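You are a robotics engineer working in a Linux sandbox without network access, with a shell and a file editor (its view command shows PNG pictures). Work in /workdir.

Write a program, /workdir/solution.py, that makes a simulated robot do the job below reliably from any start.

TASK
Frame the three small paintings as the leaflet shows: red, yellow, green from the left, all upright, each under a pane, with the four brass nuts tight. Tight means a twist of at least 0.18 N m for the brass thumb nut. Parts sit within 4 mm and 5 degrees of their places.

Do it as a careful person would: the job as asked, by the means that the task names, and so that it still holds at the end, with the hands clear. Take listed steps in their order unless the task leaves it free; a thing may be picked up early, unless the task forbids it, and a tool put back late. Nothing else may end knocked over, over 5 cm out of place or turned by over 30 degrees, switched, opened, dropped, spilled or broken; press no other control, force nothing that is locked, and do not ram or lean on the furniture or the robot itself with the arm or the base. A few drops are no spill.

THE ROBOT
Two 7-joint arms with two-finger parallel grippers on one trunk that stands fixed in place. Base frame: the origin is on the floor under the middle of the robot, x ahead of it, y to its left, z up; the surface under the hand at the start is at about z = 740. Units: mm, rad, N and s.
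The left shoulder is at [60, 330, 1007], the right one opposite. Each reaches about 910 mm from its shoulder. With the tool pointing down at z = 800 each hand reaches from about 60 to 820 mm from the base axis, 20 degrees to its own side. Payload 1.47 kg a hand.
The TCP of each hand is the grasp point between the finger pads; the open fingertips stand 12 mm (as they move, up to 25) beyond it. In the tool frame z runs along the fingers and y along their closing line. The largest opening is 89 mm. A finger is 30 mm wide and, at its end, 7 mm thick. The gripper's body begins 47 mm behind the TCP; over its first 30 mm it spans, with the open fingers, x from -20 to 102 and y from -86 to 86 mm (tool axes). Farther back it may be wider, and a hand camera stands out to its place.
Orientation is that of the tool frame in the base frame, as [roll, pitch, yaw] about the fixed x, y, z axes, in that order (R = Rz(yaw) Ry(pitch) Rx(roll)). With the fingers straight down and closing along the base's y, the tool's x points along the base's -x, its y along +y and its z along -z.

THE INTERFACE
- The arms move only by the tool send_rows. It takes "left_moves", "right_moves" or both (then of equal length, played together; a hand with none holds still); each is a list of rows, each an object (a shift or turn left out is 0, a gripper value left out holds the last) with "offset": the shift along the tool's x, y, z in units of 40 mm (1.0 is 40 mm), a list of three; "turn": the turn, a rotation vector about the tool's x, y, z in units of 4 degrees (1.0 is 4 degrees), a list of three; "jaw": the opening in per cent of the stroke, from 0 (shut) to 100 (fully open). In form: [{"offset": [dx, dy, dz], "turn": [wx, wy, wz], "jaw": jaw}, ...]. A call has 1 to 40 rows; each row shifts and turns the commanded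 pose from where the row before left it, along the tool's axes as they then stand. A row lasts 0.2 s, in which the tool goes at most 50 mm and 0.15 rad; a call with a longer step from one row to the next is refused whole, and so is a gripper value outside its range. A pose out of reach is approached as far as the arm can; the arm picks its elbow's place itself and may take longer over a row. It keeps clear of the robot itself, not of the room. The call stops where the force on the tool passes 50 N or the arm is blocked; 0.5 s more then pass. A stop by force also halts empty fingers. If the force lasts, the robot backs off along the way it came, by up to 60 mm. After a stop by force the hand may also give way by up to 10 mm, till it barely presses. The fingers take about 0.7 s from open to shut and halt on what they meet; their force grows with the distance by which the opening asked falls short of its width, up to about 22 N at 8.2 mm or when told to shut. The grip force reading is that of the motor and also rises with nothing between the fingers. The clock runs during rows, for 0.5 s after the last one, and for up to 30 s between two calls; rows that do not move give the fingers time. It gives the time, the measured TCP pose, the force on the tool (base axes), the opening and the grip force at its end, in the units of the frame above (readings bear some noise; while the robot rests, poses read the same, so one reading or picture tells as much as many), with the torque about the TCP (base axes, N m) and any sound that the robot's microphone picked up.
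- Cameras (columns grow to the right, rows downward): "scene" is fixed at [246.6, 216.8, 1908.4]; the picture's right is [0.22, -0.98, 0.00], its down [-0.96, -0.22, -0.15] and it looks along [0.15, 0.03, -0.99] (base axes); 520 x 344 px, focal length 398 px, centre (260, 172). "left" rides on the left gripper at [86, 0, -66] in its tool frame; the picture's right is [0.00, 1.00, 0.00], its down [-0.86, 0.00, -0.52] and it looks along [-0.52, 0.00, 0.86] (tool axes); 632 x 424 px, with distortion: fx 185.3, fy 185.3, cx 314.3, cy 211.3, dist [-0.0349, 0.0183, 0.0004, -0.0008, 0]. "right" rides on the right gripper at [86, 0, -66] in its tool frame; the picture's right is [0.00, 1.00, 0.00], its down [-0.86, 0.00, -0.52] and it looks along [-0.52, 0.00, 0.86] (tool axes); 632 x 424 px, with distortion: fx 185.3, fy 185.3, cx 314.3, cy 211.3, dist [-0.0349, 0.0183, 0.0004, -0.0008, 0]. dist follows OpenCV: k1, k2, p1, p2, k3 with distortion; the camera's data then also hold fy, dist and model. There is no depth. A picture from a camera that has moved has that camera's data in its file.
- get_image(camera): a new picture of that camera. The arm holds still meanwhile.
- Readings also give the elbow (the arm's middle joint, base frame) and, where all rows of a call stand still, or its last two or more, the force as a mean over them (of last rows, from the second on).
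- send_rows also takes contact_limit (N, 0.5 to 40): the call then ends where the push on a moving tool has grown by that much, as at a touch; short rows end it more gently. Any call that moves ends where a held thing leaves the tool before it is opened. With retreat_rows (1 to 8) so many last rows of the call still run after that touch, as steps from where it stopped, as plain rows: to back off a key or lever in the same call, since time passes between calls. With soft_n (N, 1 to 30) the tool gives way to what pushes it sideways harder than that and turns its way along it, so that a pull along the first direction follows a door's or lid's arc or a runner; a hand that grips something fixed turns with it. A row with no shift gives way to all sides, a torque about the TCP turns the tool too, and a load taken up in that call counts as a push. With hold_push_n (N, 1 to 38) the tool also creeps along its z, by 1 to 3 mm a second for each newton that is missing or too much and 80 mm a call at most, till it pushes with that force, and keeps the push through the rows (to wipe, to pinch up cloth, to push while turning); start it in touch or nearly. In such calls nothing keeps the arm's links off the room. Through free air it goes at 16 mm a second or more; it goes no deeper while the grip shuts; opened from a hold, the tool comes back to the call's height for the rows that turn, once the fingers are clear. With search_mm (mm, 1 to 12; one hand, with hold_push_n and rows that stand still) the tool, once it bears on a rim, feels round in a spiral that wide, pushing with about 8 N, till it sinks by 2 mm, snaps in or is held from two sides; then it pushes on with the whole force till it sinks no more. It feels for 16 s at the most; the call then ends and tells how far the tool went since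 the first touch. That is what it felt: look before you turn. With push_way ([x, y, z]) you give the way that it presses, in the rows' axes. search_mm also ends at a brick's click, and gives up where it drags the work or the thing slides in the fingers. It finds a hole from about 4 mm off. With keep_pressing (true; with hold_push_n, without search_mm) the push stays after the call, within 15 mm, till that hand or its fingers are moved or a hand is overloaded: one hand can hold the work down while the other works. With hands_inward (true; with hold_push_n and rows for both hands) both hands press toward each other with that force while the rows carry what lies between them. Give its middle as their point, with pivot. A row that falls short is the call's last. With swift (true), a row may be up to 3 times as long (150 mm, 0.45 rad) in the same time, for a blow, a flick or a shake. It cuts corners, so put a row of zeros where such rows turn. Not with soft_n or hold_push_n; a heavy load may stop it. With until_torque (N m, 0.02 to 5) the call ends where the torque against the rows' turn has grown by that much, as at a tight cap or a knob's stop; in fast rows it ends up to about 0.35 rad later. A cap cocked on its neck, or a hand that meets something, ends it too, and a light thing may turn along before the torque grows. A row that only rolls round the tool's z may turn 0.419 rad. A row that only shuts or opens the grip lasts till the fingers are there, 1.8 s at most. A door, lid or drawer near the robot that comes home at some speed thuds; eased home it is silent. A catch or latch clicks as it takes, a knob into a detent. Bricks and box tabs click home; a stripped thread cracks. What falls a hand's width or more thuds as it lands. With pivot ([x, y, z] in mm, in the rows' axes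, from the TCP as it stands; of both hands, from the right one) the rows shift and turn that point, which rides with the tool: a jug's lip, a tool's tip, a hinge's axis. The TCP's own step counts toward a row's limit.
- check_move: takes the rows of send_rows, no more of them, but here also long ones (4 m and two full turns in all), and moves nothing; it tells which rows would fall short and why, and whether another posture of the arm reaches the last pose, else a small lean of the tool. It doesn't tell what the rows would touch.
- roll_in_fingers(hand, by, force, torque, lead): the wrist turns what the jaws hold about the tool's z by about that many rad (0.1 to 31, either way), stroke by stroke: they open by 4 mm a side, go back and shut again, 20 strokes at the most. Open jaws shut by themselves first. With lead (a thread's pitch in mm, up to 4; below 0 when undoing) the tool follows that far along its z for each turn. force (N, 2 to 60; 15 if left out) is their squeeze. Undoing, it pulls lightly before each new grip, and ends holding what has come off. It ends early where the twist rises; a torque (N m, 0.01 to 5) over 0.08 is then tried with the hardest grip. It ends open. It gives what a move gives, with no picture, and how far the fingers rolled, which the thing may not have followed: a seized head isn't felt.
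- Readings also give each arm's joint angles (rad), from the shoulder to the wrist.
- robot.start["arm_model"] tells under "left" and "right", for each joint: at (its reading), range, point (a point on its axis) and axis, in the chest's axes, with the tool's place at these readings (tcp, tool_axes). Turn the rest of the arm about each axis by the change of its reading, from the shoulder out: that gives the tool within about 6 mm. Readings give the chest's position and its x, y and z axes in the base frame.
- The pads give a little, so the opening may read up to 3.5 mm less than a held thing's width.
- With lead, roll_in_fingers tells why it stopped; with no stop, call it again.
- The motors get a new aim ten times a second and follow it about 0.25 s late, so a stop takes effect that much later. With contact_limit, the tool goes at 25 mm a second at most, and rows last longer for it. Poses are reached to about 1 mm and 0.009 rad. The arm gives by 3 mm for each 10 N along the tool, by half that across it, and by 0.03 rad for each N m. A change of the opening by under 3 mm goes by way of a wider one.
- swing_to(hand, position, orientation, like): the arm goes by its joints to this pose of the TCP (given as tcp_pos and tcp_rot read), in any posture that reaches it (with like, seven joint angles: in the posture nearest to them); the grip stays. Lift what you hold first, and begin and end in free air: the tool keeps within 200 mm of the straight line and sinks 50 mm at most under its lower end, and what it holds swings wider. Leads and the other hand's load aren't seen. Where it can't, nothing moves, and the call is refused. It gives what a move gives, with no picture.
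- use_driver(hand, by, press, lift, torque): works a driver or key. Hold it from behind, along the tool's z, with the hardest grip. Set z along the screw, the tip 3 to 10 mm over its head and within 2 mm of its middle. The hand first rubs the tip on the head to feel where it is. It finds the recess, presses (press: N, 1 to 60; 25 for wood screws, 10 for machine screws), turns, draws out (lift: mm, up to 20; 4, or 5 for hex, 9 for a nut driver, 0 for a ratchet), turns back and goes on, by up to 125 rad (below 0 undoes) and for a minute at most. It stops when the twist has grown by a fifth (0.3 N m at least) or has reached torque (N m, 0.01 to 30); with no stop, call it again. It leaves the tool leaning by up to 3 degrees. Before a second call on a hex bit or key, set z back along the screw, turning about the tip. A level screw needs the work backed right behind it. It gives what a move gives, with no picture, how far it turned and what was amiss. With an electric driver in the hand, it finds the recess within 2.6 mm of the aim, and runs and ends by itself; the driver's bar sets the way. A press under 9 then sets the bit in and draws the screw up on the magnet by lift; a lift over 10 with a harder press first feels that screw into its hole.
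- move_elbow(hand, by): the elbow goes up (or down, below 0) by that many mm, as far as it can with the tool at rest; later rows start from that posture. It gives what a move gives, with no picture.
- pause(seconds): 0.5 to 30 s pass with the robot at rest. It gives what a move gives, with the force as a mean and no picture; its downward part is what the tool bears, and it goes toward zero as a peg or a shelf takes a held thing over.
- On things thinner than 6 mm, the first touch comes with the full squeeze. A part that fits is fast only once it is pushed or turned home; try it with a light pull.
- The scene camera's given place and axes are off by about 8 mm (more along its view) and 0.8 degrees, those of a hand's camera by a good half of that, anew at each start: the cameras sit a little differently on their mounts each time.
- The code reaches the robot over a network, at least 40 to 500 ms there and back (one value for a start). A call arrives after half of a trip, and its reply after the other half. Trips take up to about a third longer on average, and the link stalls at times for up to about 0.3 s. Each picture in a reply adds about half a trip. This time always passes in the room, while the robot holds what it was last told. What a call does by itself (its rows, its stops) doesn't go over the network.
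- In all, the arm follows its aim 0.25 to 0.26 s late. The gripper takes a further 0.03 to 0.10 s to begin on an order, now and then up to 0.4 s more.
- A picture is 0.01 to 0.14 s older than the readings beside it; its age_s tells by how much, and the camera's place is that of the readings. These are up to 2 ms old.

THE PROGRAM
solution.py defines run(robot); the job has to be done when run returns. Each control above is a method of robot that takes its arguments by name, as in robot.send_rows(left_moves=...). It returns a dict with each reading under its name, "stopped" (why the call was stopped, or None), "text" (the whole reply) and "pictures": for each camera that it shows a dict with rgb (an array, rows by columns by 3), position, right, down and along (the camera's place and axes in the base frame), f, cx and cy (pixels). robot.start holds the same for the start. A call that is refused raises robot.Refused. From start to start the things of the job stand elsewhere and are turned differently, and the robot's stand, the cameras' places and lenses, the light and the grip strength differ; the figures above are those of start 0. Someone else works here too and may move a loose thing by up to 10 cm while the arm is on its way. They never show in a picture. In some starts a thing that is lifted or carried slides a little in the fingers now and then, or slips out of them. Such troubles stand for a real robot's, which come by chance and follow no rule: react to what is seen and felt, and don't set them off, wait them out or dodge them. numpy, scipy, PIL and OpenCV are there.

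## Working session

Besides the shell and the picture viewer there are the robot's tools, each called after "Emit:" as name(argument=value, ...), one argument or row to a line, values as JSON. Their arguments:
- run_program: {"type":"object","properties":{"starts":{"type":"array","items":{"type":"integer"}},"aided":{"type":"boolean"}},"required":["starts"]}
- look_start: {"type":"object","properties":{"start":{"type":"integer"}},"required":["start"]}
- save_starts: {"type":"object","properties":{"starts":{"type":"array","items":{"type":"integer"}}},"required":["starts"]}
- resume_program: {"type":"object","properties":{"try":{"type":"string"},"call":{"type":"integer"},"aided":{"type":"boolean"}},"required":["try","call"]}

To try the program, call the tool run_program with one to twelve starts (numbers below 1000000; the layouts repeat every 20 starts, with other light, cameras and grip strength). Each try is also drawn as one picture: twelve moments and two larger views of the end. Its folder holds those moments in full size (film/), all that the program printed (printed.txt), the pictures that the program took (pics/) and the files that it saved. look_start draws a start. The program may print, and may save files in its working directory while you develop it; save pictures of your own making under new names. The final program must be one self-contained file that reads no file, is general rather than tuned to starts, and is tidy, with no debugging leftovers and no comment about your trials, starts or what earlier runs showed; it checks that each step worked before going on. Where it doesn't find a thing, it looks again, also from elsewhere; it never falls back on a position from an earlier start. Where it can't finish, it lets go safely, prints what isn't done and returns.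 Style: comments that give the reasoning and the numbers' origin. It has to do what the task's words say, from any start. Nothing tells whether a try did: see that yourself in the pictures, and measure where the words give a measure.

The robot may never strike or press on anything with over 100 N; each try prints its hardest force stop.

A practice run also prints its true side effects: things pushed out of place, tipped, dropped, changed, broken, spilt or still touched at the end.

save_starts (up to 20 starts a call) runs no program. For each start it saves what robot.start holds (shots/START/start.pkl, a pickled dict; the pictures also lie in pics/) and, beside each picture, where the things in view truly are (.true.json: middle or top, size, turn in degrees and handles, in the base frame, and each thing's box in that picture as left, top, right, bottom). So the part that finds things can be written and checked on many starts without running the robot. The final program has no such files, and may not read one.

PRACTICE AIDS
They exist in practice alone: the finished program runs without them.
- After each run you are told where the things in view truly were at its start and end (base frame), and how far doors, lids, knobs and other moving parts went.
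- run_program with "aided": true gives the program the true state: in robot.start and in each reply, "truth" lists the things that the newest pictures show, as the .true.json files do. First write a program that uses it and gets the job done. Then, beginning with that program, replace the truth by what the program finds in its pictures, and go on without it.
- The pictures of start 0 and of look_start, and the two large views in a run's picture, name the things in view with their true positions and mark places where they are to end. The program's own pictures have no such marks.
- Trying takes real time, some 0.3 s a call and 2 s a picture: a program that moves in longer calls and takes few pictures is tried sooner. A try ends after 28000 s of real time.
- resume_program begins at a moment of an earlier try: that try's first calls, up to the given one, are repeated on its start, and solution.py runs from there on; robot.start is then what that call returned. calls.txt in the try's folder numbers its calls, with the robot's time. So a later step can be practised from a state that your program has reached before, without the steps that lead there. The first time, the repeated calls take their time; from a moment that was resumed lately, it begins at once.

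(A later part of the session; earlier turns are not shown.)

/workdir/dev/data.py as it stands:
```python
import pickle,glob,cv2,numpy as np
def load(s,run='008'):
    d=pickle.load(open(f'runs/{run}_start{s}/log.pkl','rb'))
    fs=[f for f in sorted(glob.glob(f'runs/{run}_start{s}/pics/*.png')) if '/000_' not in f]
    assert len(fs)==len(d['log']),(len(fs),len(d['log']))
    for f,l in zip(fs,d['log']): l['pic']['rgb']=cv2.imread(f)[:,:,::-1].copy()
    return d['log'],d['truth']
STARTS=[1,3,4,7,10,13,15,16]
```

```bash
cd /workdir && cat src/h*.py; cat dev/hook.py
```

```text
# ---------------------------------------------------------------------------
# The job
# ---------------------------------------------------------------------------

TIGHT = 0.27                 # N m: half as much again as is asked for
# Where a part is tried, in mm beside its seat, with a new look before each round.
# The arm's own scatter often does it at the second go.
ROUNDS = [[(0, 0), (0, 0)], [(0, 0), (0.7, 0), (-0.7, 0)], [(0, 0), (0, 0.7), (0, -0.7)],
          [(0.7, 0.7), (-0.7, -0.7), (0.7, -0.7), (-0.7, 0.7)]]


class Job(Scout):

    def do(self):
        self.persist(self.survey)
        for step in STEPS:
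            for _ in step:
                self.persist(self.fill_one, step)
        # The stack settles as its four corners are drawn down, so each nut is tried once more.
        for seat in self.room.filled[-4:]:
            self.persist(self.tighten_again, seat)

    def persist(self, action, *arguments):
        for tries_left in reversed(range(8)):
            try:
                return action(*arguments)
            except (Trouble, self.robot.Refused) as trouble:
                if not tries_left:
                    raise
                print(f'Trying again: {trouble}.')
                self.empty_hands()

    def fill_one(self, step):
        self.make_workable()
        self.fill(*self.choose([seat for seat in step if seat not in self.room.filled]))

    def choose(self, seats):
        """The part and seat that are easiest to bring together."""
        room = self.room
        for shape in dict.fromkeys(seat.shape for seat in seats):
            if not any(part.shape is shape for part in room.loose):
                self.search(shape, room.frame)
        pairs = [(part, seat) for seat in seats for part in room.loose if part.shape is seat.shape]
        return min(pairs, key=lambda pair: -1 if room.seat_of(pair[0]) is pair[1] else room.direct(*pair).cost)

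    def fill(self, part, seat):
        """Bring the part into its seat, if need be by way of the table and the other hand."""
        room = self.room
        for _ in range(5):
            hand = self.find_again(part, room.plan(part, seat))
            if room.seat_of(part):
                seat = room.seat_of(part)
                if part.shape is NUT:
                    hand = self.reach_for_stud(seat, part.pose[2, 3] - room.frame[2, 3])
            else:
                move = room.plan(part, seat)
                if np.isinf(move.cost):
                    raise Trouble(f'no hand can bring the {part.shape.name} to its place')
                hand = move.hand
                self.pick(part, move)
                if move.seat is None:
                    self.set_down(hand, move.goal)
                    continue
                self.insert(hand, seat, inverse(room.frame) @ move.goal)
            if part.shape is NUT:
                self.tighten(hand, seat)
            elif part.shape.holds is PLATE_HOLDS:
                self.bed_down(hand, seat)
            elif not self.sits(hand, seat):
                continue
            room.loose.remove(part)
            room.filled.append(seat)
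            return
        raise Trouble(f'the {part.shape.name} does not go into its place')

    def find_again(self, part, move):
        """A close look by the hand that is likely to take the part; gives that hand."""
        hand = move.hand or self.nearest_hand(part.pose)
        if not self.inspect(hand, part, part.pose @ move.grip.tool if move.hand else None):
            self.room.loose.remove(part)
            self.search(part.shape, part.pose)
            raise Trouble(f'a {part.shape.name} was not where it had been')
        return hand

    # -- taking and putting down --

    def pick(self, part, move):
        hand, grip, shape = move.hand, move.grip, part.shape
        # Where a finger has met something before, such as a tray's rim, less room and less depth must do.
        opening, least_depth = (grip.width + 9, 3.5) if part.bumps else (grip.width + 14, 5.5)
        fingers = finger_points(grip.width)
        self.travel(hand, part.pose @ grip.tool @ pose((0, 0, -shape.depth - 22)), opening)
        fit = refine([Fit(shape.edges, part.pose, (2, 2, 0.3, 0.5, 0.5, 1))], [hand.view()], (4, 2.5, 1.5, 1.0))
        if fit.support < 0.25:
            raise Trouble(f'the {shape.name} has moved')
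        part.pose = fit.pose
        goal = part.pose @ grip.tool
        hand.align(goal @ pose((0, 0, -shape.depth - 2)), fingers, 0.9, 1.0)
        depth = shape.depth - hand.feel(goal[:3, 3] - hand.tool()[:3, 3], 4)
        if hand.reply['stopped'] and depth < min(shape.depth - 1.2, least_depth):
            part.bumps.append(apply(hand.tool(), finger_ends(grip.width)))
            hand.rise(15)
            raise Trouble(f'the fingers met something beside the {shape.name}')
        if shape.depth < 6:
            # The fingertips sink as they close, so a thin part is met gently and at the right height.
            hand.jaw(grip.width + 5)
            hand.align(goal, fingers, 1.5, 0.35, tries=5)
        hand.jaw(0)
        if abs(hand.read('width') - grip.width) > 3:
            hand.jaw(grip.width + 14)
            raise Trouble(f'the fingers did not close on the {shape.name} as they should')
        # The pads centre the part and square it up; along them it stays as it lay.
        slip = inverse(hand.tool()) @ goal
        hand.part, hand.grip_width = part, hand.read('width')
        hand.held = pose(slip[:3, 3] * (1, 0, 1), tilt=turn_of(slip) * (0, 1, 0)) @ inverse(grip.tool)
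        if lean_of(part.pose) < 4 and apart(part.pose, self.room.frame) > 170:
            self.room.rests.append(Part(shape, pose(part.pose[:3, 3], yaw_of(part.pose))))
        hand.go(pose(8 * UP) @ hand.tool(), step=4.0, rest=0)

    def set_down(self, hand, where):
        """Lower the held part until it, or a fingertip, touches."""
        goal = where @ inverse(hand.held)
        self.travel(hand, pose(20 * UP) @ goal)
        hand.align(pose(8 * UP) @ goal, finger_points(hand.grip_width), 1.5, 2.0)
        hand.feel(-16 * UP, 3)
        hand.release()

    def empty_hands(self):
        for hand in self.hands * 3:
            if hand.part:
                grip = Grip(hand.part.shape, 0, 0, 0)
                grip.tool = inverse(hand.held)
                move = self.room.by_way_of_table(hand.part, None, [Move(0, hand, grip)])
                try:
                    self.set_down(hand, move.goal if move.hand else hand.part.pose)
                except Trouble as trouble:
                    print(f'While putting a part down: {trouble}.')
        if any(hand.part for hand in self.hands):
            raise Trouble('a part cannot be put down')

    # -- seating --

    def sight(self, hand, placed):
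        """One picture of the held part and the frame, from beside the seat so that the studs show."""
        shape, room = hand.part.shape, self.room
        for _ in range(3):
            tool = room.frame @ placed @ inverse(hand.held)
            if shape.colour == 'wood':
                aside = (-10, 36 * np.sign(apply(inverse(tool), room.frame[:3, 3])[1]), 0)
            else:
                aside = (-25, 0, -40) if shape is MOUNT else (-45, 0, 0)
            view = self.look(hand, tool @ pose(aside))
            fit = measure_held(shape, view, hand.held, room.covers() if shape.colour == 'wood' else [])
            if fit.support > 0.4:
                hand.held = inverse(view.tool) @ fit.pose
            if self.track_frame([view], [(view.tool @ hand.held, shape.solid)]):
                return
            before = room.frame
            self.locate_frame(hand)
            if apart(before, room.frame) < 3:        # it has not moved: the close view was a poor one
                return
        raise Trouble('the frame keeps moving')

    def insert(self, hand, seat, placed):
        """Lower the held part into the seat (placed: its pose there, in the frame's axes) and let go.

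        The play is 1 mm and the arm is good to half of that, so a part that stops on a rim or a stud
        is lifted and tried again.
        """
        shape, room = seat.shape, self.room

        def height():
            return (inverse(room.frame) @ hand.tool() @ hand.held)[2, 3]

        for tries in ROUNDS:
            if tries is ROUNDS[2]:
                self.locate_frame(hand)
            self.sight(hand, placed)
            outline = corners(hand.held, shape.solid)
            tool = room.frame @ placed @ inverse(hand.held)
            if hand.stretch(tool) > REACH + 8:
                raise Trouble(f'the place of the {shape.name} is out of reach')
            # The fingers stop on the frame; a plate drops the rest of the way. A nut stays on top of its stud.
            below_tips = apply(tool, finger_points(hand.grip_width))[:, 2].min() - (room.frame @ placed)[2, 3]
            end = STUD_TOP - 1 if shape is NUT else max(placed[2, 3], FRAME_TOP - below_tips)
            start = max(seat.entry, end) + (3 if shape.size[0] > 100 else 2)
            self.travel(hand, pose((start + 8 - placed[2, 3]) * UP) @ tool)
            for aside in tries:
                shift = np.r_[aside, start - placed[2, 3]] + 0.3 * seat.lean_to
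                hand.align(room.frame @ pose(shift) @ placed @ inverse(hand.held), outline, 0.45, 1.0)
                hand.feel((end - (4 if shape is NUT else 1.5) - height()) * UP, 2.5)
                if end + 1.5 < height() < seat.entry - 5:
                    # It is on the studs, and rubs on them or on its neighbour.
                    hand.go(pose(room.frame[:3, :3] @ seat.lean_to * 0.7 + UP) @ hand.tool(), rest=0)
                    hand.feel((end - 1.5 - height()) * UP, 7)
                if shape is NUT:
                    if abs(height() - end) < 1.7 and hand.reply['stopped']:
                        return
                elif height() < end + (0.8 if shape.holds is PLATE_HOLDS else 4.5):
                    # Nothing could stop a rail less than 7 mm above its seat; it has slid in the fingers.
                    hand.release()
                    return
                hand.go(pose((start - height()) * UP) @ hand.tool(), step=8.0, rest=0)
        raise Trouble(f'the {shape.name} does not go into its place')

    def sits(self, hand, seat):
        """Feel whether the mount or rail is down: if it hangs on a stud, its middle is 7 mm or more too high."""
        room, shape = self.room, seat.shape
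        spots = [(other, room.frame @ seat.pose @ tool_pose((x, y, shape.size[2]), yaw + flip), np.hypot(x, y))
                 for other in self.hands for x, y, yaw, _ in shape.holds for flip in (0, 180)]
        hand, tool, _ = min(spots, key=lambda spot: room.pose_cost(spot[0], pose(25 * UP) @ spot[1], 14)
                            + spot[2] / 10 + 8 * (spot[0] is not hand) + abs(hand.wrist(spot[1]) - hand.unwound_wrist()) / 100)
        return -1.5 < self.touch(hand, tool, headroom=18) - seat.pose[2, 3] - shape.size[2] < 2.5

    def bed_down(self, hand, seat):
        """See by touch that a plate lies flat in its pocket. One that hangs on the rim is pushed in."""
        room, shape = self.room, seat.shape
        top = room.frame @ seat.pose @ pose(shape.size[2] * UP)
        reach = hand.tool()[:3, 3] - top[:3, 3]
        tool = tool_pose(top[:3, 3] + reach * (1, 1, 0), yaw_of(hand.tool() @ DOWN))
        for attempt in range(5):
            excess = self.touch(hand, tool) - seat.pose[2, 3] - shape.size[2]
            if abs(excess + 0.4) < 1.1:          # a light plate gives by about 0.4 mm under the fingers
                return
            if excess < 0:
                raise Trouble(f'the {shape.name} is not in its pocket')
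            # Fingers that shut just above the frame, down to the plate's size, centre it over the pocket.
            width, yaws = (shape.size[1], (0, 180)) if attempt % 2 else (shape.size[0], (90, 270))
            tools = [room.frame @ tool_pose((seat.pose[0, 3], 0, FRAME_TOP + 0.5 + fingertip(width)), yaw) for yaw in yaws]
            squeeze = hand.within_reach(min(tools, key=lambda tool: room.pose_cost(hand, tool, width)))
            self.travel(hand, pose(14 * UP) @ squeeze, width + 12)
            hand.align(pose(5 * UP) @ squeeze, finger_points(width), 0.5, 1.5)
            if hand.feel(squeeze[:3, 3] - hand.tool()[:3, 3], 3) < 1.5:
                hand.jaw(width - 1)
                hand.jaw(width + 12)
        raise Trouble(f'the {shape.name} does not lie flat in its pocket')

    def tighten(self, hand, seat):
        """Run the nut between the fingers down its stud, 7 turns of 1 mm pitch, and feel that it is down."""
        room, grip = self.room, inverse(self.room.frame) @ hand.tool()
        if hand.part:
            hand.part.pose, hand.part = hand.tool() @ hand.held, None
        for _ in range(3):
            for _ in range(4):           # a call turns it for a minute, which is about three turns
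                hand.reply = self.robot.roll_in_fingers(hand=hand.side, by=25.0, lead=1.0, torque=TIGHT)
                if hand.reply['stopped']:
                    break
            tight = 'torque asked for' in (hand.reply['stopped'] or '')
            top = tool_pose(seat.pose[:3, 3] + NUT.size[2] * UP, yaw_of(grip @ DOWN))
            excess = self.touch(hand, room.frame @ top, headroom=12) - top[2, 3]
            if excess < -3:
                raise Trouble('the nut is not on its stud')
            if tight and excess < 1.8:
                return
            self.reach_round_nut(hand, pose(excess * UP) @ top)
            if tight:                    # it has bound on its way down: a turn back frees it
                hand.reply = self.robot.roll_in_fingers(hand=hand.side, by=-min(6.3, 6.3 * (6 - excess)), lead=-1.0)
        raise Trouble('the nut does not run down its stud')

    def reach_round_nut(self, hand, top):
        """Open fingers round a nut on its stud; top is the tool's pose on the nut's top, in the frame's axes."""
        width = NUT.size[0]
        goal = self.room.frame @ pose((fingertip(width) - NUT.depth) * UP) @ top
        self.travel(hand, pose((NUT.depth + 12) * UP) @ goal, width + 14)
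        hand.align(pose((NUT.depth + 2) * UP) @ goal, finger_points(width), 0.9, 1.0)
        hand.feel(goal[:3, 3] - hand.tool()[:3, 3], 4)
        hand.align(goal, finger_points(width), 0.6, 1.0)

    def reach_for_stud(self, seat, height):
        """The same for a nut that is at this height on its stud, from afar; gives the hand."""
        room = self.room
        move = cheapest(room.seat_costs(seat, room.frame))
        hand = move.hand or self.nearest_hand(room.frame @ seat.pose)
        tool = move.goal @ move.grip.tool if move.hand else tool_pose((0, 0, 0), 120)
        yaw = yaw_of(inverse(room.frame) @ tool @ DOWN)
        self.locate_frame(hand)              # tightening a nut can turn the frame a little
        self.reach_round_nut(hand, tool_pose((*seat.pose[:2, 3], height + NUT.size[2]), yaw))
        return hand

    def tighten_again(self, seat):
        self.tighten(self.reach_for_stud(seat, RAIL_TOP), seat)

    # -- moving the frame --

    def make_workable(self):
        """If a stud is out of both hands' reach, or too near the leaflet, slide the frame a little."""
        room = self.room
        if room.workable(room.frame):
            return
        shift, swept, blocking = room.frame_shift()
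        for part in blocking:
            self.find_again(part, Move(np.inf))
            move = room.by_way_of_table(part, None, keep_free=widened(swept[:, :2], 10))
            if np.isinf(move.cost):
                raise Trouble(f'there is no other place for the {part.shape.name} that lies before the frame')
            self.pick(part, move)
            self.set_down(move.hand, move.goal)
        hand = self.nearest_hand(room.frame)
        aim = room.frame[:3, 3] + shift
        self.locate_frame(hand)
        body = Part(FRAME, room.frame)
        grip = min(grips_of(FRAME), key=lambda grip: sum(
            room.pose_cost(hand, pose(by) @ room.frame @ grip.tool, grip.width) for by in (0 * shift, shift)) + grip.cost)
        goal = body.pose @ grip.tool
        self.travel(hand, pose(25 * UP) @ goal, grip.width + 14)
        hand.align(pose((FRAME.depth + 2) * UP) @ goal, finger_points(grip.width), 1.2, 1.0)
        if hand.feel(goal[:3, 3] - hand.tool()[:3, 3], 4) > FRAME.depth - 3.2:
            raise Trouble('the fingers found no hold on the frame')
        hand.jaw(0)
        before = hand.tool()
        hand.feel((aim - room.frame[:3, 3]) * (1, 1, 0), 15)
        room.frame = pose((hand.tool() - before)[:3, 3] * (1, 1, 0)) @ room.frame
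        hand.jaw(grip.width + 14)
        self.locate_frame(hand)

    def finish(self):
        self.empty_hands()
        for hand in self.hands:
            self.park(hand)


def run(robot):
    job = Job(robot)
    try:
        job.do()
        print('The three paintings are framed and the four nuts are tight.')
    except (Trouble, robot.Refused) as trouble:
        missing = [seat.shape.name for step in STEPS for seat in step if seat not in job.room.filled]
        print(f'Stopped: {trouble}. Not done: {", ".join(missing) or "the last check of the nuts"}.')
    try:
        job.finish()
    except (Trouble, robot.Refused) as trouble:
        print(f'The hands are not clear of the work: {trouble}.')


# ======================= development hook (not part of the final program) =======================
import pickle, time, traceback, sys, functools
np.set_printoptions(precision=2, suppress=True, linewidth=220)
LOG = []; TRUTH = {}; STATE = dict(job=None, depth=0, stack=[], troubles=0); LIMIT = 3000; TROUBLES = 6
NAMES = {'frame back': FRAME, 'window mount': MOUNT, 'acrylic pane': PANE, 'brass thumb nut': NUT, 'short frame rail': SHORT_RAIL,
         'long frame rail': LONG_RAIL, **{p.name: p for p in PAINTINGS}}
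OUT = []
def say(*a):
    job = STATE['job']; t = max(h.reply['clock'] for h in job.hands) if job else 0
    OUT.append('%6.1f ' % t + '  ' * len(STATE['stack']) + ' '.join(str(x) for x in a))
def P(w): return '(%.1f %.1f %.1f y%.1f t%.1f)' % (*w[:3, 3], yaw_of(w), lean_of(w))
def vs(shape, w):
    ts = [t for t in (LOG[-1]['truth'] or []) if NAMES.get(t['name']) is shape] if LOG else []
    if not ts: return ''
    c = apply(w, (25 if shape is FRAME else shape.size[2] / 2) * UP); t = min(ts, key=lambda t: np.linalg.norm(c - t['centre']))
    m = 360 if shape in PAINTINGS else 180
    return 'TRUE-ERR %s yaw %.1f tilt %d' % ((c - t['centre']).round(1), 0 if shape is NUT else (yaw_of(w) - t['yaw'] + m / 2) % m - m / 2, t['tilt'])
def safely(f, *a):
    try: return f(*a)
    except Exception as e: return 'HOOK ERROR %r' % e
def wrap(cls, name, before=None, after=None):
    f = getattr(cls, name)
    @functools.wraps(f)
    def g(self, *a, **k):
        if before: say(name, safely(before, self, *a))
        STATE['stack'].append(name)
        try: r = f(self, *a, **k)
        except Trouble as e:
            if not hasattr(e, 'told'): e.told = say('TROUBLE', e); STATE['troubles'] += 1
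            raise
        finally: STATE['stack'].pop()
        if after:
            m = safely(after, self, r, *a)
            if m is not None: say(name, '->', m)
        return r
    setattr(cls, name, g)
def _view(self):
    if self.reply['clock'] > LIMIT or STATE['troubles'] > TROUBLES: raise KeyboardInterrupt('dev limit')
    r = self.robot.get_image(camera=self.side); pic = r['pictures'][self.side]
    v = View(pic, self.camera, self.tool(), self.read('width')); job = STATE['job']
    LOG.append(dict(side=self.side, pic={k: x for k, x in pic.items() if k != 'rgb'}, tool=self.tool(), width=self.read('width'), truth=r.get('truth'),
                    stack=list(STATE['stack']), corr=self.camera.correction.copy(), off=self.camera.offset(), frame=job.room.frame,
                    held=(self.part.shape.name, self.held.copy()) if self.part else None, filled=[(s.shape.name, s.pose) for s in job.room.filled],
                    loose=[(p.shape.name, p.pose) for p in job.room.loose], leaflet=job.room.leaflet))
    v.number = len(LOG)
    return v
Hand.view = _view
_refine = refine
def refine(fits, views, radii=(6, 4, 2.5, 1.5, 1.0), camera=None):
    f = _refine(fits, views, radii, camera)
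    if STATE['stack'] and STATE['stack'][-1] in ('pick', 'track_frame', 'locate_frame'):
        d = inverse(f.start) @ f.pose
        say('fit', f.edges[0].material, '#', [v.number for v in views], 'sup %.2f n %d' % (f.support, f.count), 'moved', d[:3, 3], turn_of(d), ' '.join('%d/%d' % (g.count, g.seen) for g in fits[1:]))
    return f
_measure = measure
def measure(shape, views, guess, screens):
    f = _measure(shape, views, guess, screens); say('measure #', [v.number for v in views], P(f.pose), 'sup %.2f n %d' % (f.support, f.count), vs(shape, f.pose)); return f
_mh = measure_held
def measure_held(shape, view, held, screens):
    f = _mh(shape, view, held, screens); d = inverse(view.tool) @ f.pose @ inverse(held)
    say('held #', view.number, 'sup %.2f n %d' % (f.support, f.count), 'moved', (inverse(view.tool) @ f.pose)[:3, 3] - held[:3, 3], turn_of(d)); return f
_send = Hand.send
def send(self, rows, **o):
    try: return _send(self, rows, **o)
    finally:
        j = self.read('joint angles'); st = self.reply['stopped']
        extra = [l for l in self.reply['text'].split('\n') if any(w in l for w in ('sound', 'hear', 'leant', 'short'))]
        if (st and 'as much as was asked' not in st) or extra or abs(j[6]) > 2.85 and self.reply['clock'] > 15: say('!!', self.side, st, extra, j, P(self.tool() @ DOWN))
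Hand.send = send
_align = Hand.align
def align(self, goal, points, *a, **k):
    t = self.reply['clock']; _align(self, goal, points, *a, **k); e = inverse(goal) @ self.tool()
    say('align %.1fs' % (self.reply['clock'] - t), 'miss %.2f' % np.linalg.norm(apply(goal, points) - apply(self.tool(), points), axis=1).max(), e[:3, 3], turn_of(e))
Hand.align = align
wrap(Hand, 'feel', after=lambda s, r, way, force: 'left %.1f of %.1f tips %.1f part %s F %s T %s %s' % (r, np.linalg.norm(way), s.tips(), (s.tool() @ s.held)[:3, 3].round(1) if s.part else '', s.read('wrist_force'), s.read('torque'), 'stop' if s.reply['stopped'] else ''))
wrap(Hand, 'jaw', after=lambda s, r, w: '%.0f: w %.1f f %.0f tips %.1f F %s' % (w, s.read('width'), s.read('gripper_force'), s.tips(), s.read('wrist_force')))
wrap(Job, 'calibrate', lambda s, h, b: h.side, lambda s, r, h, b: '%s %s %s %s' % (h.camera.correction[:3, 3], turn_of(h.camera.correction), P(s.room.frame), vs(FRAME, s.room.frame)))
wrap(Job, 'feel_height', None, lambda s, r, h, v: '%s %s %s' % (h.camera.correction[:3, 3], P(s.room.frame), vs(FRAME, s.room.frame)))
wrap(Job, 'survey', None, lambda s, r: 'leaflet %s ' % P(s.room.leaflet) + ' '.join(p.shape.name[:5] + P(p.pose) for p in s.room.loose))
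wrap(Job, 'track_frame', None, lambda s, r, *a, **k: '%s %s %s' % (r, P(s.room.frame), vs(FRAME, s.room.frame)))
wrap(Hand, 'untwist', lambda s: '%s %s' % (s.side, s.read('joint angles')), lambda s, r: s.read('joint angles')[2] if s.twist() > 8 else None)
wrap(Job, 'search_frame', lambda s, h: h.side)
wrap(Job, 'locate_frame', lambda s, h: h.side)
wrap(Job, 'inspect', lambda s, h, p, *a: '%s %s %s' % (h.side, p.shape.name, P(p.pose)), lambda s, r, *a: None if r else 'NOT FOUND')
wrap(Job, 'search', lambda s, sh, near: sh.name)
wrap(Job, 'fill', lambda s, p, seat: '===== %s %s' % (p.shape.name, seat.pose[:3, 3]))
wrap(Job, 'pick', lambda s, p, m: '%s cost %.1f grip %s goal %s %s j %s' % (m.hand.side, m.cost, P(m.grip.tool @ DOWN), P(m.goal), 'seat' if m.seat else 'RELAY', m.hand.read('joint angles')))
wrap(Job, 'set_down', lambda s, h, w: P(w))
wrap(Job, 'sight', None, lambda s, r, h, placed: '%s %s elbow %s' % (P(h.tool() @ h.held), vs(h.part.shape, h.tool() @ h.held), h.read('elbow')))
wrap(Job, 'insert', lambda s, *a: '')
wrap(Job, 'touch', None, lambda s, r, *a: '%.1f' % r)
wrap(Job, 'sits', None, lambda s, r, *a: r)
wrap(Job, 'bed_down', lambda s, *a: '')
wrap(Job, 'tighten', lambda s, *a: '')
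wrap(Job, 'reach_for_stud', lambda s, seat, h: '===== again %s' % seat.pose[:3, 3])
wrap(Room, 'frame_shift', None, lambda s, r: '%s blocking %s' % (r[0], [p.shape.name for p in r[2]]))
_run = run
_init = Job.__init__
def __init(self, robot): _init(self, robot); STATE['job'] = self
Job.__init__ = __init
class Spy:
    def __init__(s, r): s.r = r
    def __getattr__(s, n): return getattr(s.r, n)
    def roll_in_fingers(s, **k):
        r = s.r.roll_in_fingers(**k); h = k['hand']
        say('roll', k['by'], r['stopped'], r.get('fingers rolled'), r.get('strokes'), r[h + '_tcp_pos'], r[h + '_joint angles'][6], r[h + '_width'],
            [l for l in r['text'].split('\n') if not l.startswith(('left_', 'right_', 'chest', 'clock', 'stopped', 'fingers', 'strokes', 'truth'))][:6])
        return r
def run(robot):
    t0 = time.time()
    try: _run(Spy(robot))
    except BaseException: say(traceback.format_exc()); print(traceback.format_exc()[-300:])
    finally:
        say('END real %.0f s' % (time.time() - t0)); print(OUT[-1])
        open('trace.txt', 'w').write('\n'.join(OUT) + '\n'); pickle.dump(LOG, open('log.pkl', 'wb'))
```

```bash
cd /workdir && cat dev/mock.py dev/lg.py dev/ed.py dev/tr.py dev/build.py
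```

```text
# a kinematic stand-in: no pictures, no physics; catches programming errors and tries the planner
exec(open('dev/lg.py').read())
import time
class Mock:
    class Refused(Exception): pass
    def __init__(s):
        s.T={'left':tool_pose((410,215,1040),0),'right':tool_pose((420,-200,1080),0)}; s.w={'left':88.7,'right':88.7}; s.start=s.reply(); s.floor=lambda T:0
    def reply(s,stopped=None):
        r={'stopped':stopped,'chest position':[0,0,1007],'clock':0,'text':''}
        for h in s.T:
            r[h+'_tcp_pos']=s.T[h][:3,3].tolist(); r[h+'_tcp_rot']=Rotation.from_matrix(s.T[h][:3,:3]).as_euler('xyz').tolist(); r[h+'_width']=s.w[h]
            r[h+'_joint angles']=[0]*7
        return r
    def send_rows(s,left_moves=None,right_moves=None,contact_limit=None):
        h='left' if left_moves else 'right'
        for row in left_moves or right_moves:
            o,t=np.array(row.get('offset',(0,0,0)))*40,np.array(row.get('turn',(0,0,0)))*4
            assert np.linalg.norm(o)<=50 and np.linalg.norm(t)<=8.6,(o,t)
            s.T[h]=s.T[h]@pose(o,tilt=t)
            if 'jaw' in row: s.w[h]=max(row['jaw']*.887,s.grip if row['jaw']==0 else 0)
            if contact_limit and s.T[h][2,3]-fingertip(s.w[h])<s.floor(s.w[h]):
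                s.T[h][2,3]=s.floor(s.w[h])+fingertip(s.w[h]); return s.reply('touch')
        return s.reply()
    def roll_in_fingers(s,hand,**k): s.w[hand]=38; return s.reply('the twist at the wrist rose to the torque asked for')
class MJ(Job):
    def inspect(s,hand,part,tool=None):
        s.look_from_both_sides(hand,part.shape,part.pose,tool); s.robot.floor=lambda w:0; return True
    def sight(s,hand,placed): 
        if hand.part.shape is NUT: s.robot.floor=lambda w:740+49+14-10.5
    def locate_frame(s,hand): s.robot.floor=lambda w:0
    def pick(s,part,move):
        print('   pick',part.shape.name,move.hand.side,'%.1f'%move.cost,'lean',move.grip.lean,'w',move.grip.width,'seat' if move.seat else 'RELAY',move.goal[:2,3].round()); s.robot.grip=move.grip.width; Job.pick(s,part,move)
    def touch(s,hand,where,headroom=7):
        s.robot.floor=lambda w:where[2,3]; r=Job.touch(s,hand,where,headroom); s.robot.floor=lambda w:0
        if hand.stretch(hand.tool())>REACH or abs(hand.wrist(hand.tool()))>WRIST_RANGE: print('   TOUCH OUT OF REACH',hand.stretch(hand.tool()),hand.wrist(hand.tool()))
        return r
    def survey(s): pass
Hand.view=lambda s:None
_refine=refine
def refine(fits,views,*a,**k):
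    if views[0] is None: fits[0].support=1; return fits[0]
    return _refine(fits,views,*a,**k)
for s in map(int,sys.argv[2:]):
    t0=time.time(); L,cams=log_of(sys.argv[1],s); V=[L[n]['view'] for n in (1,2,3,4)]
    j=MJ(Mock()); j.map_table(V); l=L[14]; r=j.room; r.frame=l['frame']; r.leaflet=l['leaflet']
    T={(t['name'],tuple(t['centre'])):t for n in (1,2,3,4) for t in L[n]['truth']}.values()
    r.loose=[Part(SH[t['name']],tpose(t)) for t in T if t['name'] in SH and t['name']!='frame back']
    print('==',s,len(r.loose)); j.do(); j.finish(); print(len(r.filled),'filled %.0f s'%(time.time()-t0))
print([ (e.material,len(e.point)) for e in r.landmarks()])
exec(open('dev/vt.py').read())
import pickle,glob,os
from PIL import Image
class FixCam(Camera):
    def offset(self): return self.off
def log_of(run,s):
    d=glob.glob(f'runs/{run}_start{s}')[0]
    L=pickle.load(open(d+'/log.pkl','rb'))
    fs=[f for f in sorted(glob.glob(d+'/pics/*.png'),key=lambda f:int(os.path.basename(f).split('_')[0])) if not os.path.basename(f).startswith('000_') and 'scene' not in f]
    last={}
    for l in L: last[l['side']]=l
    cams={}
    for side,l in last.items():
        c=FixCam(); c.correction=l['corr']; c.off=l['off']; cams[side]=c
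    class Lazy(dict):
        def __missing__(s,k):
            if k=='view':
                s['view']=View(dict(s['pic'],rgb=np.array(Image.open(s['file']).convert('RGB'))),cams[s['side']],s['tool'],s['width']); return s['view']
            raise KeyError(k)
    out=[None]
    for k,(l,f) in enumerate(zip(L,fs)):
        assert l['side'] in f,(k,f)
        l=Lazy(l); l['file']=f; l['n']=k+1; out.append(l)
    return out,cams
def true_of(l,name): return [t for t in l['truth'] if t['name']==name]
def sub(f,a,b,n=1):
    s=open(f).read(); assert s.count(a)>=1,(f,a); open(f,'w').write(s.replace(a,b) if n==0 else s.replace(a,b,n))
def between(f,a,b,new):
    s=open(f).read(); i=s.index(a); j=s.index(b,i+1) if b else len(s); open(f,'w').write(s[:i]+new+s[j:])
A,B,C,D,E,F,G,H=['src/%s.py'%n for n in 'a_geo b_shapes c_vision d_search e_hand f_room g_scout h_job'.split()]; K='dev/hook.py'
import sys,re,glob
# tr.py run start [from to] [regex to keep | -regex to drop]
run,s=sys.argv[1:3]; a=sys.argv[3:]
t0,t1=(float(a[0]),float(a[1])) if len(a)>1 else (0,1e9); pat=a[-1] if len(a)%2 else '-align|fit dark|insert $|bed_down $'
out=[];last=None
for l in open(f'runs/{run}_start{s}/trace.txt'):
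    try: t=float(l[:7])
    except: pass
    if not t0<=t<=t1: continue
    if pat[0]=='-' and re.search(pat[1:],l.rstrip('\n')) or pat[0]!='-' and not re.search(pat,l): continue
    l=re.sub(r' +',' ',l.strip()).replace('TRUE-ERR','E').replace('hand out of reach, approached as far as the arm can','OOR').replace(' (1 is at the shoulder)','').replace(' painting','').replace(' t0.0','').replace(' tilt 0','')
    l=re.sub(r' T \[.*?\]','',l); key=re.sub(r'[-\d.]+','',l)
    if key==last and '!!' in l: continue
    last=key; out.append(l[:190])
n=70
print('\n'.join(out[:n])); 
if len(out)>n: print('...',len(out)-n,'more')
import glob,sys
def source(): return '\n\n'.join(open(f).read() for f in sorted(glob.glob('/workdir/src/*.py')))
if __name__=='__main__':
    s=source()
    if 'final' not in sys.argv: s+=open('/workdir/dev/hook.py').read()+''.join('\n'+a for a in sys.argv[1:])+'\n'
    compile(s,'s','exec'); open('/workdir/solution.py','w').write(s)
```

```bash
cd /workdir && cat dev/n2.py dev/n3.py dev/vt.py dev/slips.py; ls runs | tr '\n' ' '
```

```text
exec(open('dev/lg.py').read())
# pairs of inspect views of nuts: upright against upside-down hypothesis
for s in map(int,sys.argv[2:]):
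  L,cams=log_of(sys.argv[1],s); n=50; out=[]
  while n<len(L)-1:
    a,b=L[n],L[n+1]
    if a['stack'][-1]==b['stack'][-1]=='inspect' and sum(x=='long rail' for x,_ in a['filled'])==2:
      n+=1; V=[a['view'],b['view']]
      for t in true_of(a,'brass thumb nut'):
        if t['centre'][2]>770 or max(np.linalg.norm(np.array(t['centre'])-v.eye()[:3,3]) for v in V)>215 or not all(v.sees(np.array([t['centre']]))[0] for v in V): continue
        r=[]
        sc=[(a['frame'],box(290,144,0,42))]
        for flip in (0,180):
          w=pose(t['centre'])@pose((1,-1,1),tilt=(flip,0,0))@pose((0,0,-7))
          for bel in (LEVEL,LOOSE):
            f=refine([Fit(NUT.edges,w,bel,sc)],V,(6,4,2.5,1.5,1)); r.append('%.2f/%3d z%4.1f t%2.0f'%(f.support,f.seen,apply(f.pose,7*UP)[2]-t['centre'][2],np.degrees(np.arccos(abs(f.pose[2,2])))))
        print(s,n,'tilt %3d'%t['tilt'],' | '.join(r))
    n+=1
exec(open('dev/lg.py').read())
def ring(w,V):
    a=np.arange(36)*np.pi/18; rs=np.arange(5,12.1,.5); out=[]
    for v in V:
        P=apply(w,np.stack([np.outer(np.cos(a),rs),np.outer(np.sin(a),rs),np.full((36,len(rs)),14.)],-1))
        c=log_colour(sample(v.image,v.project(P),cv2.INTER_CUBIC))[...,:2].mean(2); out.append(c)
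    return np.vstack(out),rs
R={0:[],180:[]}
for s in (5,10,19,3,9,17,18,6,11,14):
  L,cams=log_of('018',s); n=50
  while n<len(L)-1:
    a,b=L[n],L[n+1]
    if a['stack'][-1]==b['stack'][-1]=='inspect' and sum(x=='long rail' for x,_ in a['filled'])==2:
      n+=1; V=[a['view'],b['view']]
      for t in true_of(a,'brass thumb nut'):
        if t['centre'][2]>770 or max(np.linalg.norm(np.array(t['centre'])-v.eye()[:3,3]) for v in V)>190 or not all(v.sees(np.array([t['centre']]))[0] for v in V): continue
        w=pose(t['centre'])@pose((0,0,-7))
        f=refine([Fit(NUT.edges[2:],w,(2,2,.01,.01,.01,.01))],V,(2.5,1.5,1))
        c,rs=ring(f.pose,V); g=c[:,:-4]-c[:,4:]
        R[180 if t['tilt']>90 else 0].append(np.r_[np.median(g,0)])
    n+=1
print(rs[2:-2])
for k,r in R.items():
    r=np.array(r); print(k,len(r)); print(np.percentile(r,[0,5,50,95,100],axis=0))
import sys,time; sys.path.insert(0,'dev')
from data import *; import build
exec(compile(build.source(),'sol','exec'))
np.set_printoptions(precision=2,suppress=True,linewidth=200)
SH={'frame back':FRAME,'window mount':MOUNT,'acrylic pane':PANE,'brass thumb nut':NUT,'short frame rail':SHORT_RAIL,'long frame rail':LONG_RAIL,**{p.name:p for p in PAINTINGS}}
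def toolpose(read,side):
    T=np.eye(4); T[:3,:3]=Rotation.from_euler('xyz',read[side+'_tcp_rot']).as_matrix(); T[:3,3]=read[side+'_tcp_pos']; return T
def views_of(s,run='008'):
    L,T=load(s,run); cams={'left':Camera(),'right':Camera()}
    for l in L: l['view']=View(l['pic'],cams[l['side']],toolpose(l['read'],l['side']),l['read'][l['side']+'_width'])
    return L,T,cams
def tpose(t):
    return pose((*t['centre'][:2],t['centre'][2]-t['size'][2]/2),t['yaw'])
def draw(view,fits,zoom=3,radius=1.5,crop=None):
    im=cv2.resize(view.lens['rgb'],None,fx=zoom,fy=zoom,interpolation=cv2.INTER_CUBIC); allp=[]
    for f in fits:
        for e in f.edges:
            P,n,q,ok=trace(view,e,f.pose,radius,f.screens)
            if not len(P): continue
            px=view.project(P); allp.append(px)
            for a,b,g,nn in zip(px,q,ok,n):
                c=(0,0,255) if not g else (0,255,0) if abs((a-b)@nn)<.7 else (255,0,255)
                cv2.circle(im,tuple((((a+.5)*zoom-.5)*16).astype(int).tolist()),20,c,-1,cv2.LINE_AA,4)
    if crop:
        c=(np.vstack(allp).mean(0)*zoom).astype(int) if allp else np.array([316,212])*zoom
        x=int(np.clip(c[0]-crop[0]//2,0,im.shape[1]-crop[0])); y=int(np.clip(c[1]-crop[1]//2,0,im.shape[0]-crop[1])); im=im[y:y+crop[1],x:x+crop[0]]
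    return im
def sheet(ims,n,name='t'):
    ims=list(ims)
    while len(ims)%n: ims.append(ims[0]*0)
    cv2.imwrite(f'view/{name}.png',np.vstack([np.hstack(ims[i:i+n]) for i in range(0,len(ims),n)])[:,:,::-1])
def desc(f): return '%s yaw %.2f tilt %s sup %.2f n %d'%(f.pose[:3,3],yaw_of(f.pose),tilt_of(f.pose)[:2],f.support,f.count)
def calib(L,T,cams,show=False):
    for side,names in(('left',('frame back','window mount')),('right',[p.name for p in PAINTINGS])):
        V=[l['view'] for l in L if l['side']==side and l['name'] in('cal','survey')]
        ts=[t for t in T if t['name'] in names]
        F=[Fit(SH[t['name']].edges,tpose(t),LEVEL) for t in ts]; t0=time.time()
        refine(F,V,(8,6,4,2.5,1.5,1,1),cams[side])
        if show:
            print(side,cams[side].correction[:3,3],turn_of(cams[side].correction),'%.1fs'%(time.time()-t0))
            for f,t in zip(F,ts): print('    ',t['name'][:6],f.pose[:3,3]-tpose(t)[:3,3],'%.2f'%((yaw_of(f.pose)-t['yaw']+180)%360-180),'%.2f'%f.support,f.count)
import re,sys,glob
for d in sorted(sum((glob.glob(f'runs/{r}_start*') for r in sys.argv[1:]),[])):
    try: ls=[re.sub(' +',' ',l.strip()) for l in open(d+'/trace.txt')]
    except: continue
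    for i,l in enumerate(ls):
        m=re.search('TROUBLE the (.*) slipped',l)
        if m:
            name=m.group(1); j=next((j for j in range(i,len(ls)) if 'inspect' in ls[j] and name in ls[j]),None)
            out=[x for x in ls[j:j+8] if 'measure' in x][:1] if j else []
            print(d[5:],l.split()[0],name,'|',*[re.sub(r'.*\] \(','(',x,1).replace('TRUE-ERR','E') for x in out])
002_start1 003_start0 004_start0 005_start0 006_start0 007_start0 008_start1 008_start10 008_start13 008_start15 008_start16 008_start3 008_start4 008_start7 009_start1 009_start10 009_start19 010_start0 010_start9 011_start0 012_start0 012_start13 012_start3 013_start14 014_start0 014_start18 014_start4 014_start9 015_start18 016_start0 016_start18 016_start4 016_start9 017_start0 017_start1 017_start10 017_start11 017_start13 017_start15 017_start16 017_start18 017_start2 017_start3 017_start4 017_start7 018_start10 018_start11 018_start12 018_start14 018_start17 018_start18 018_start19 018_start3 018_start5 018_start6 018_start8 018_start9 
```

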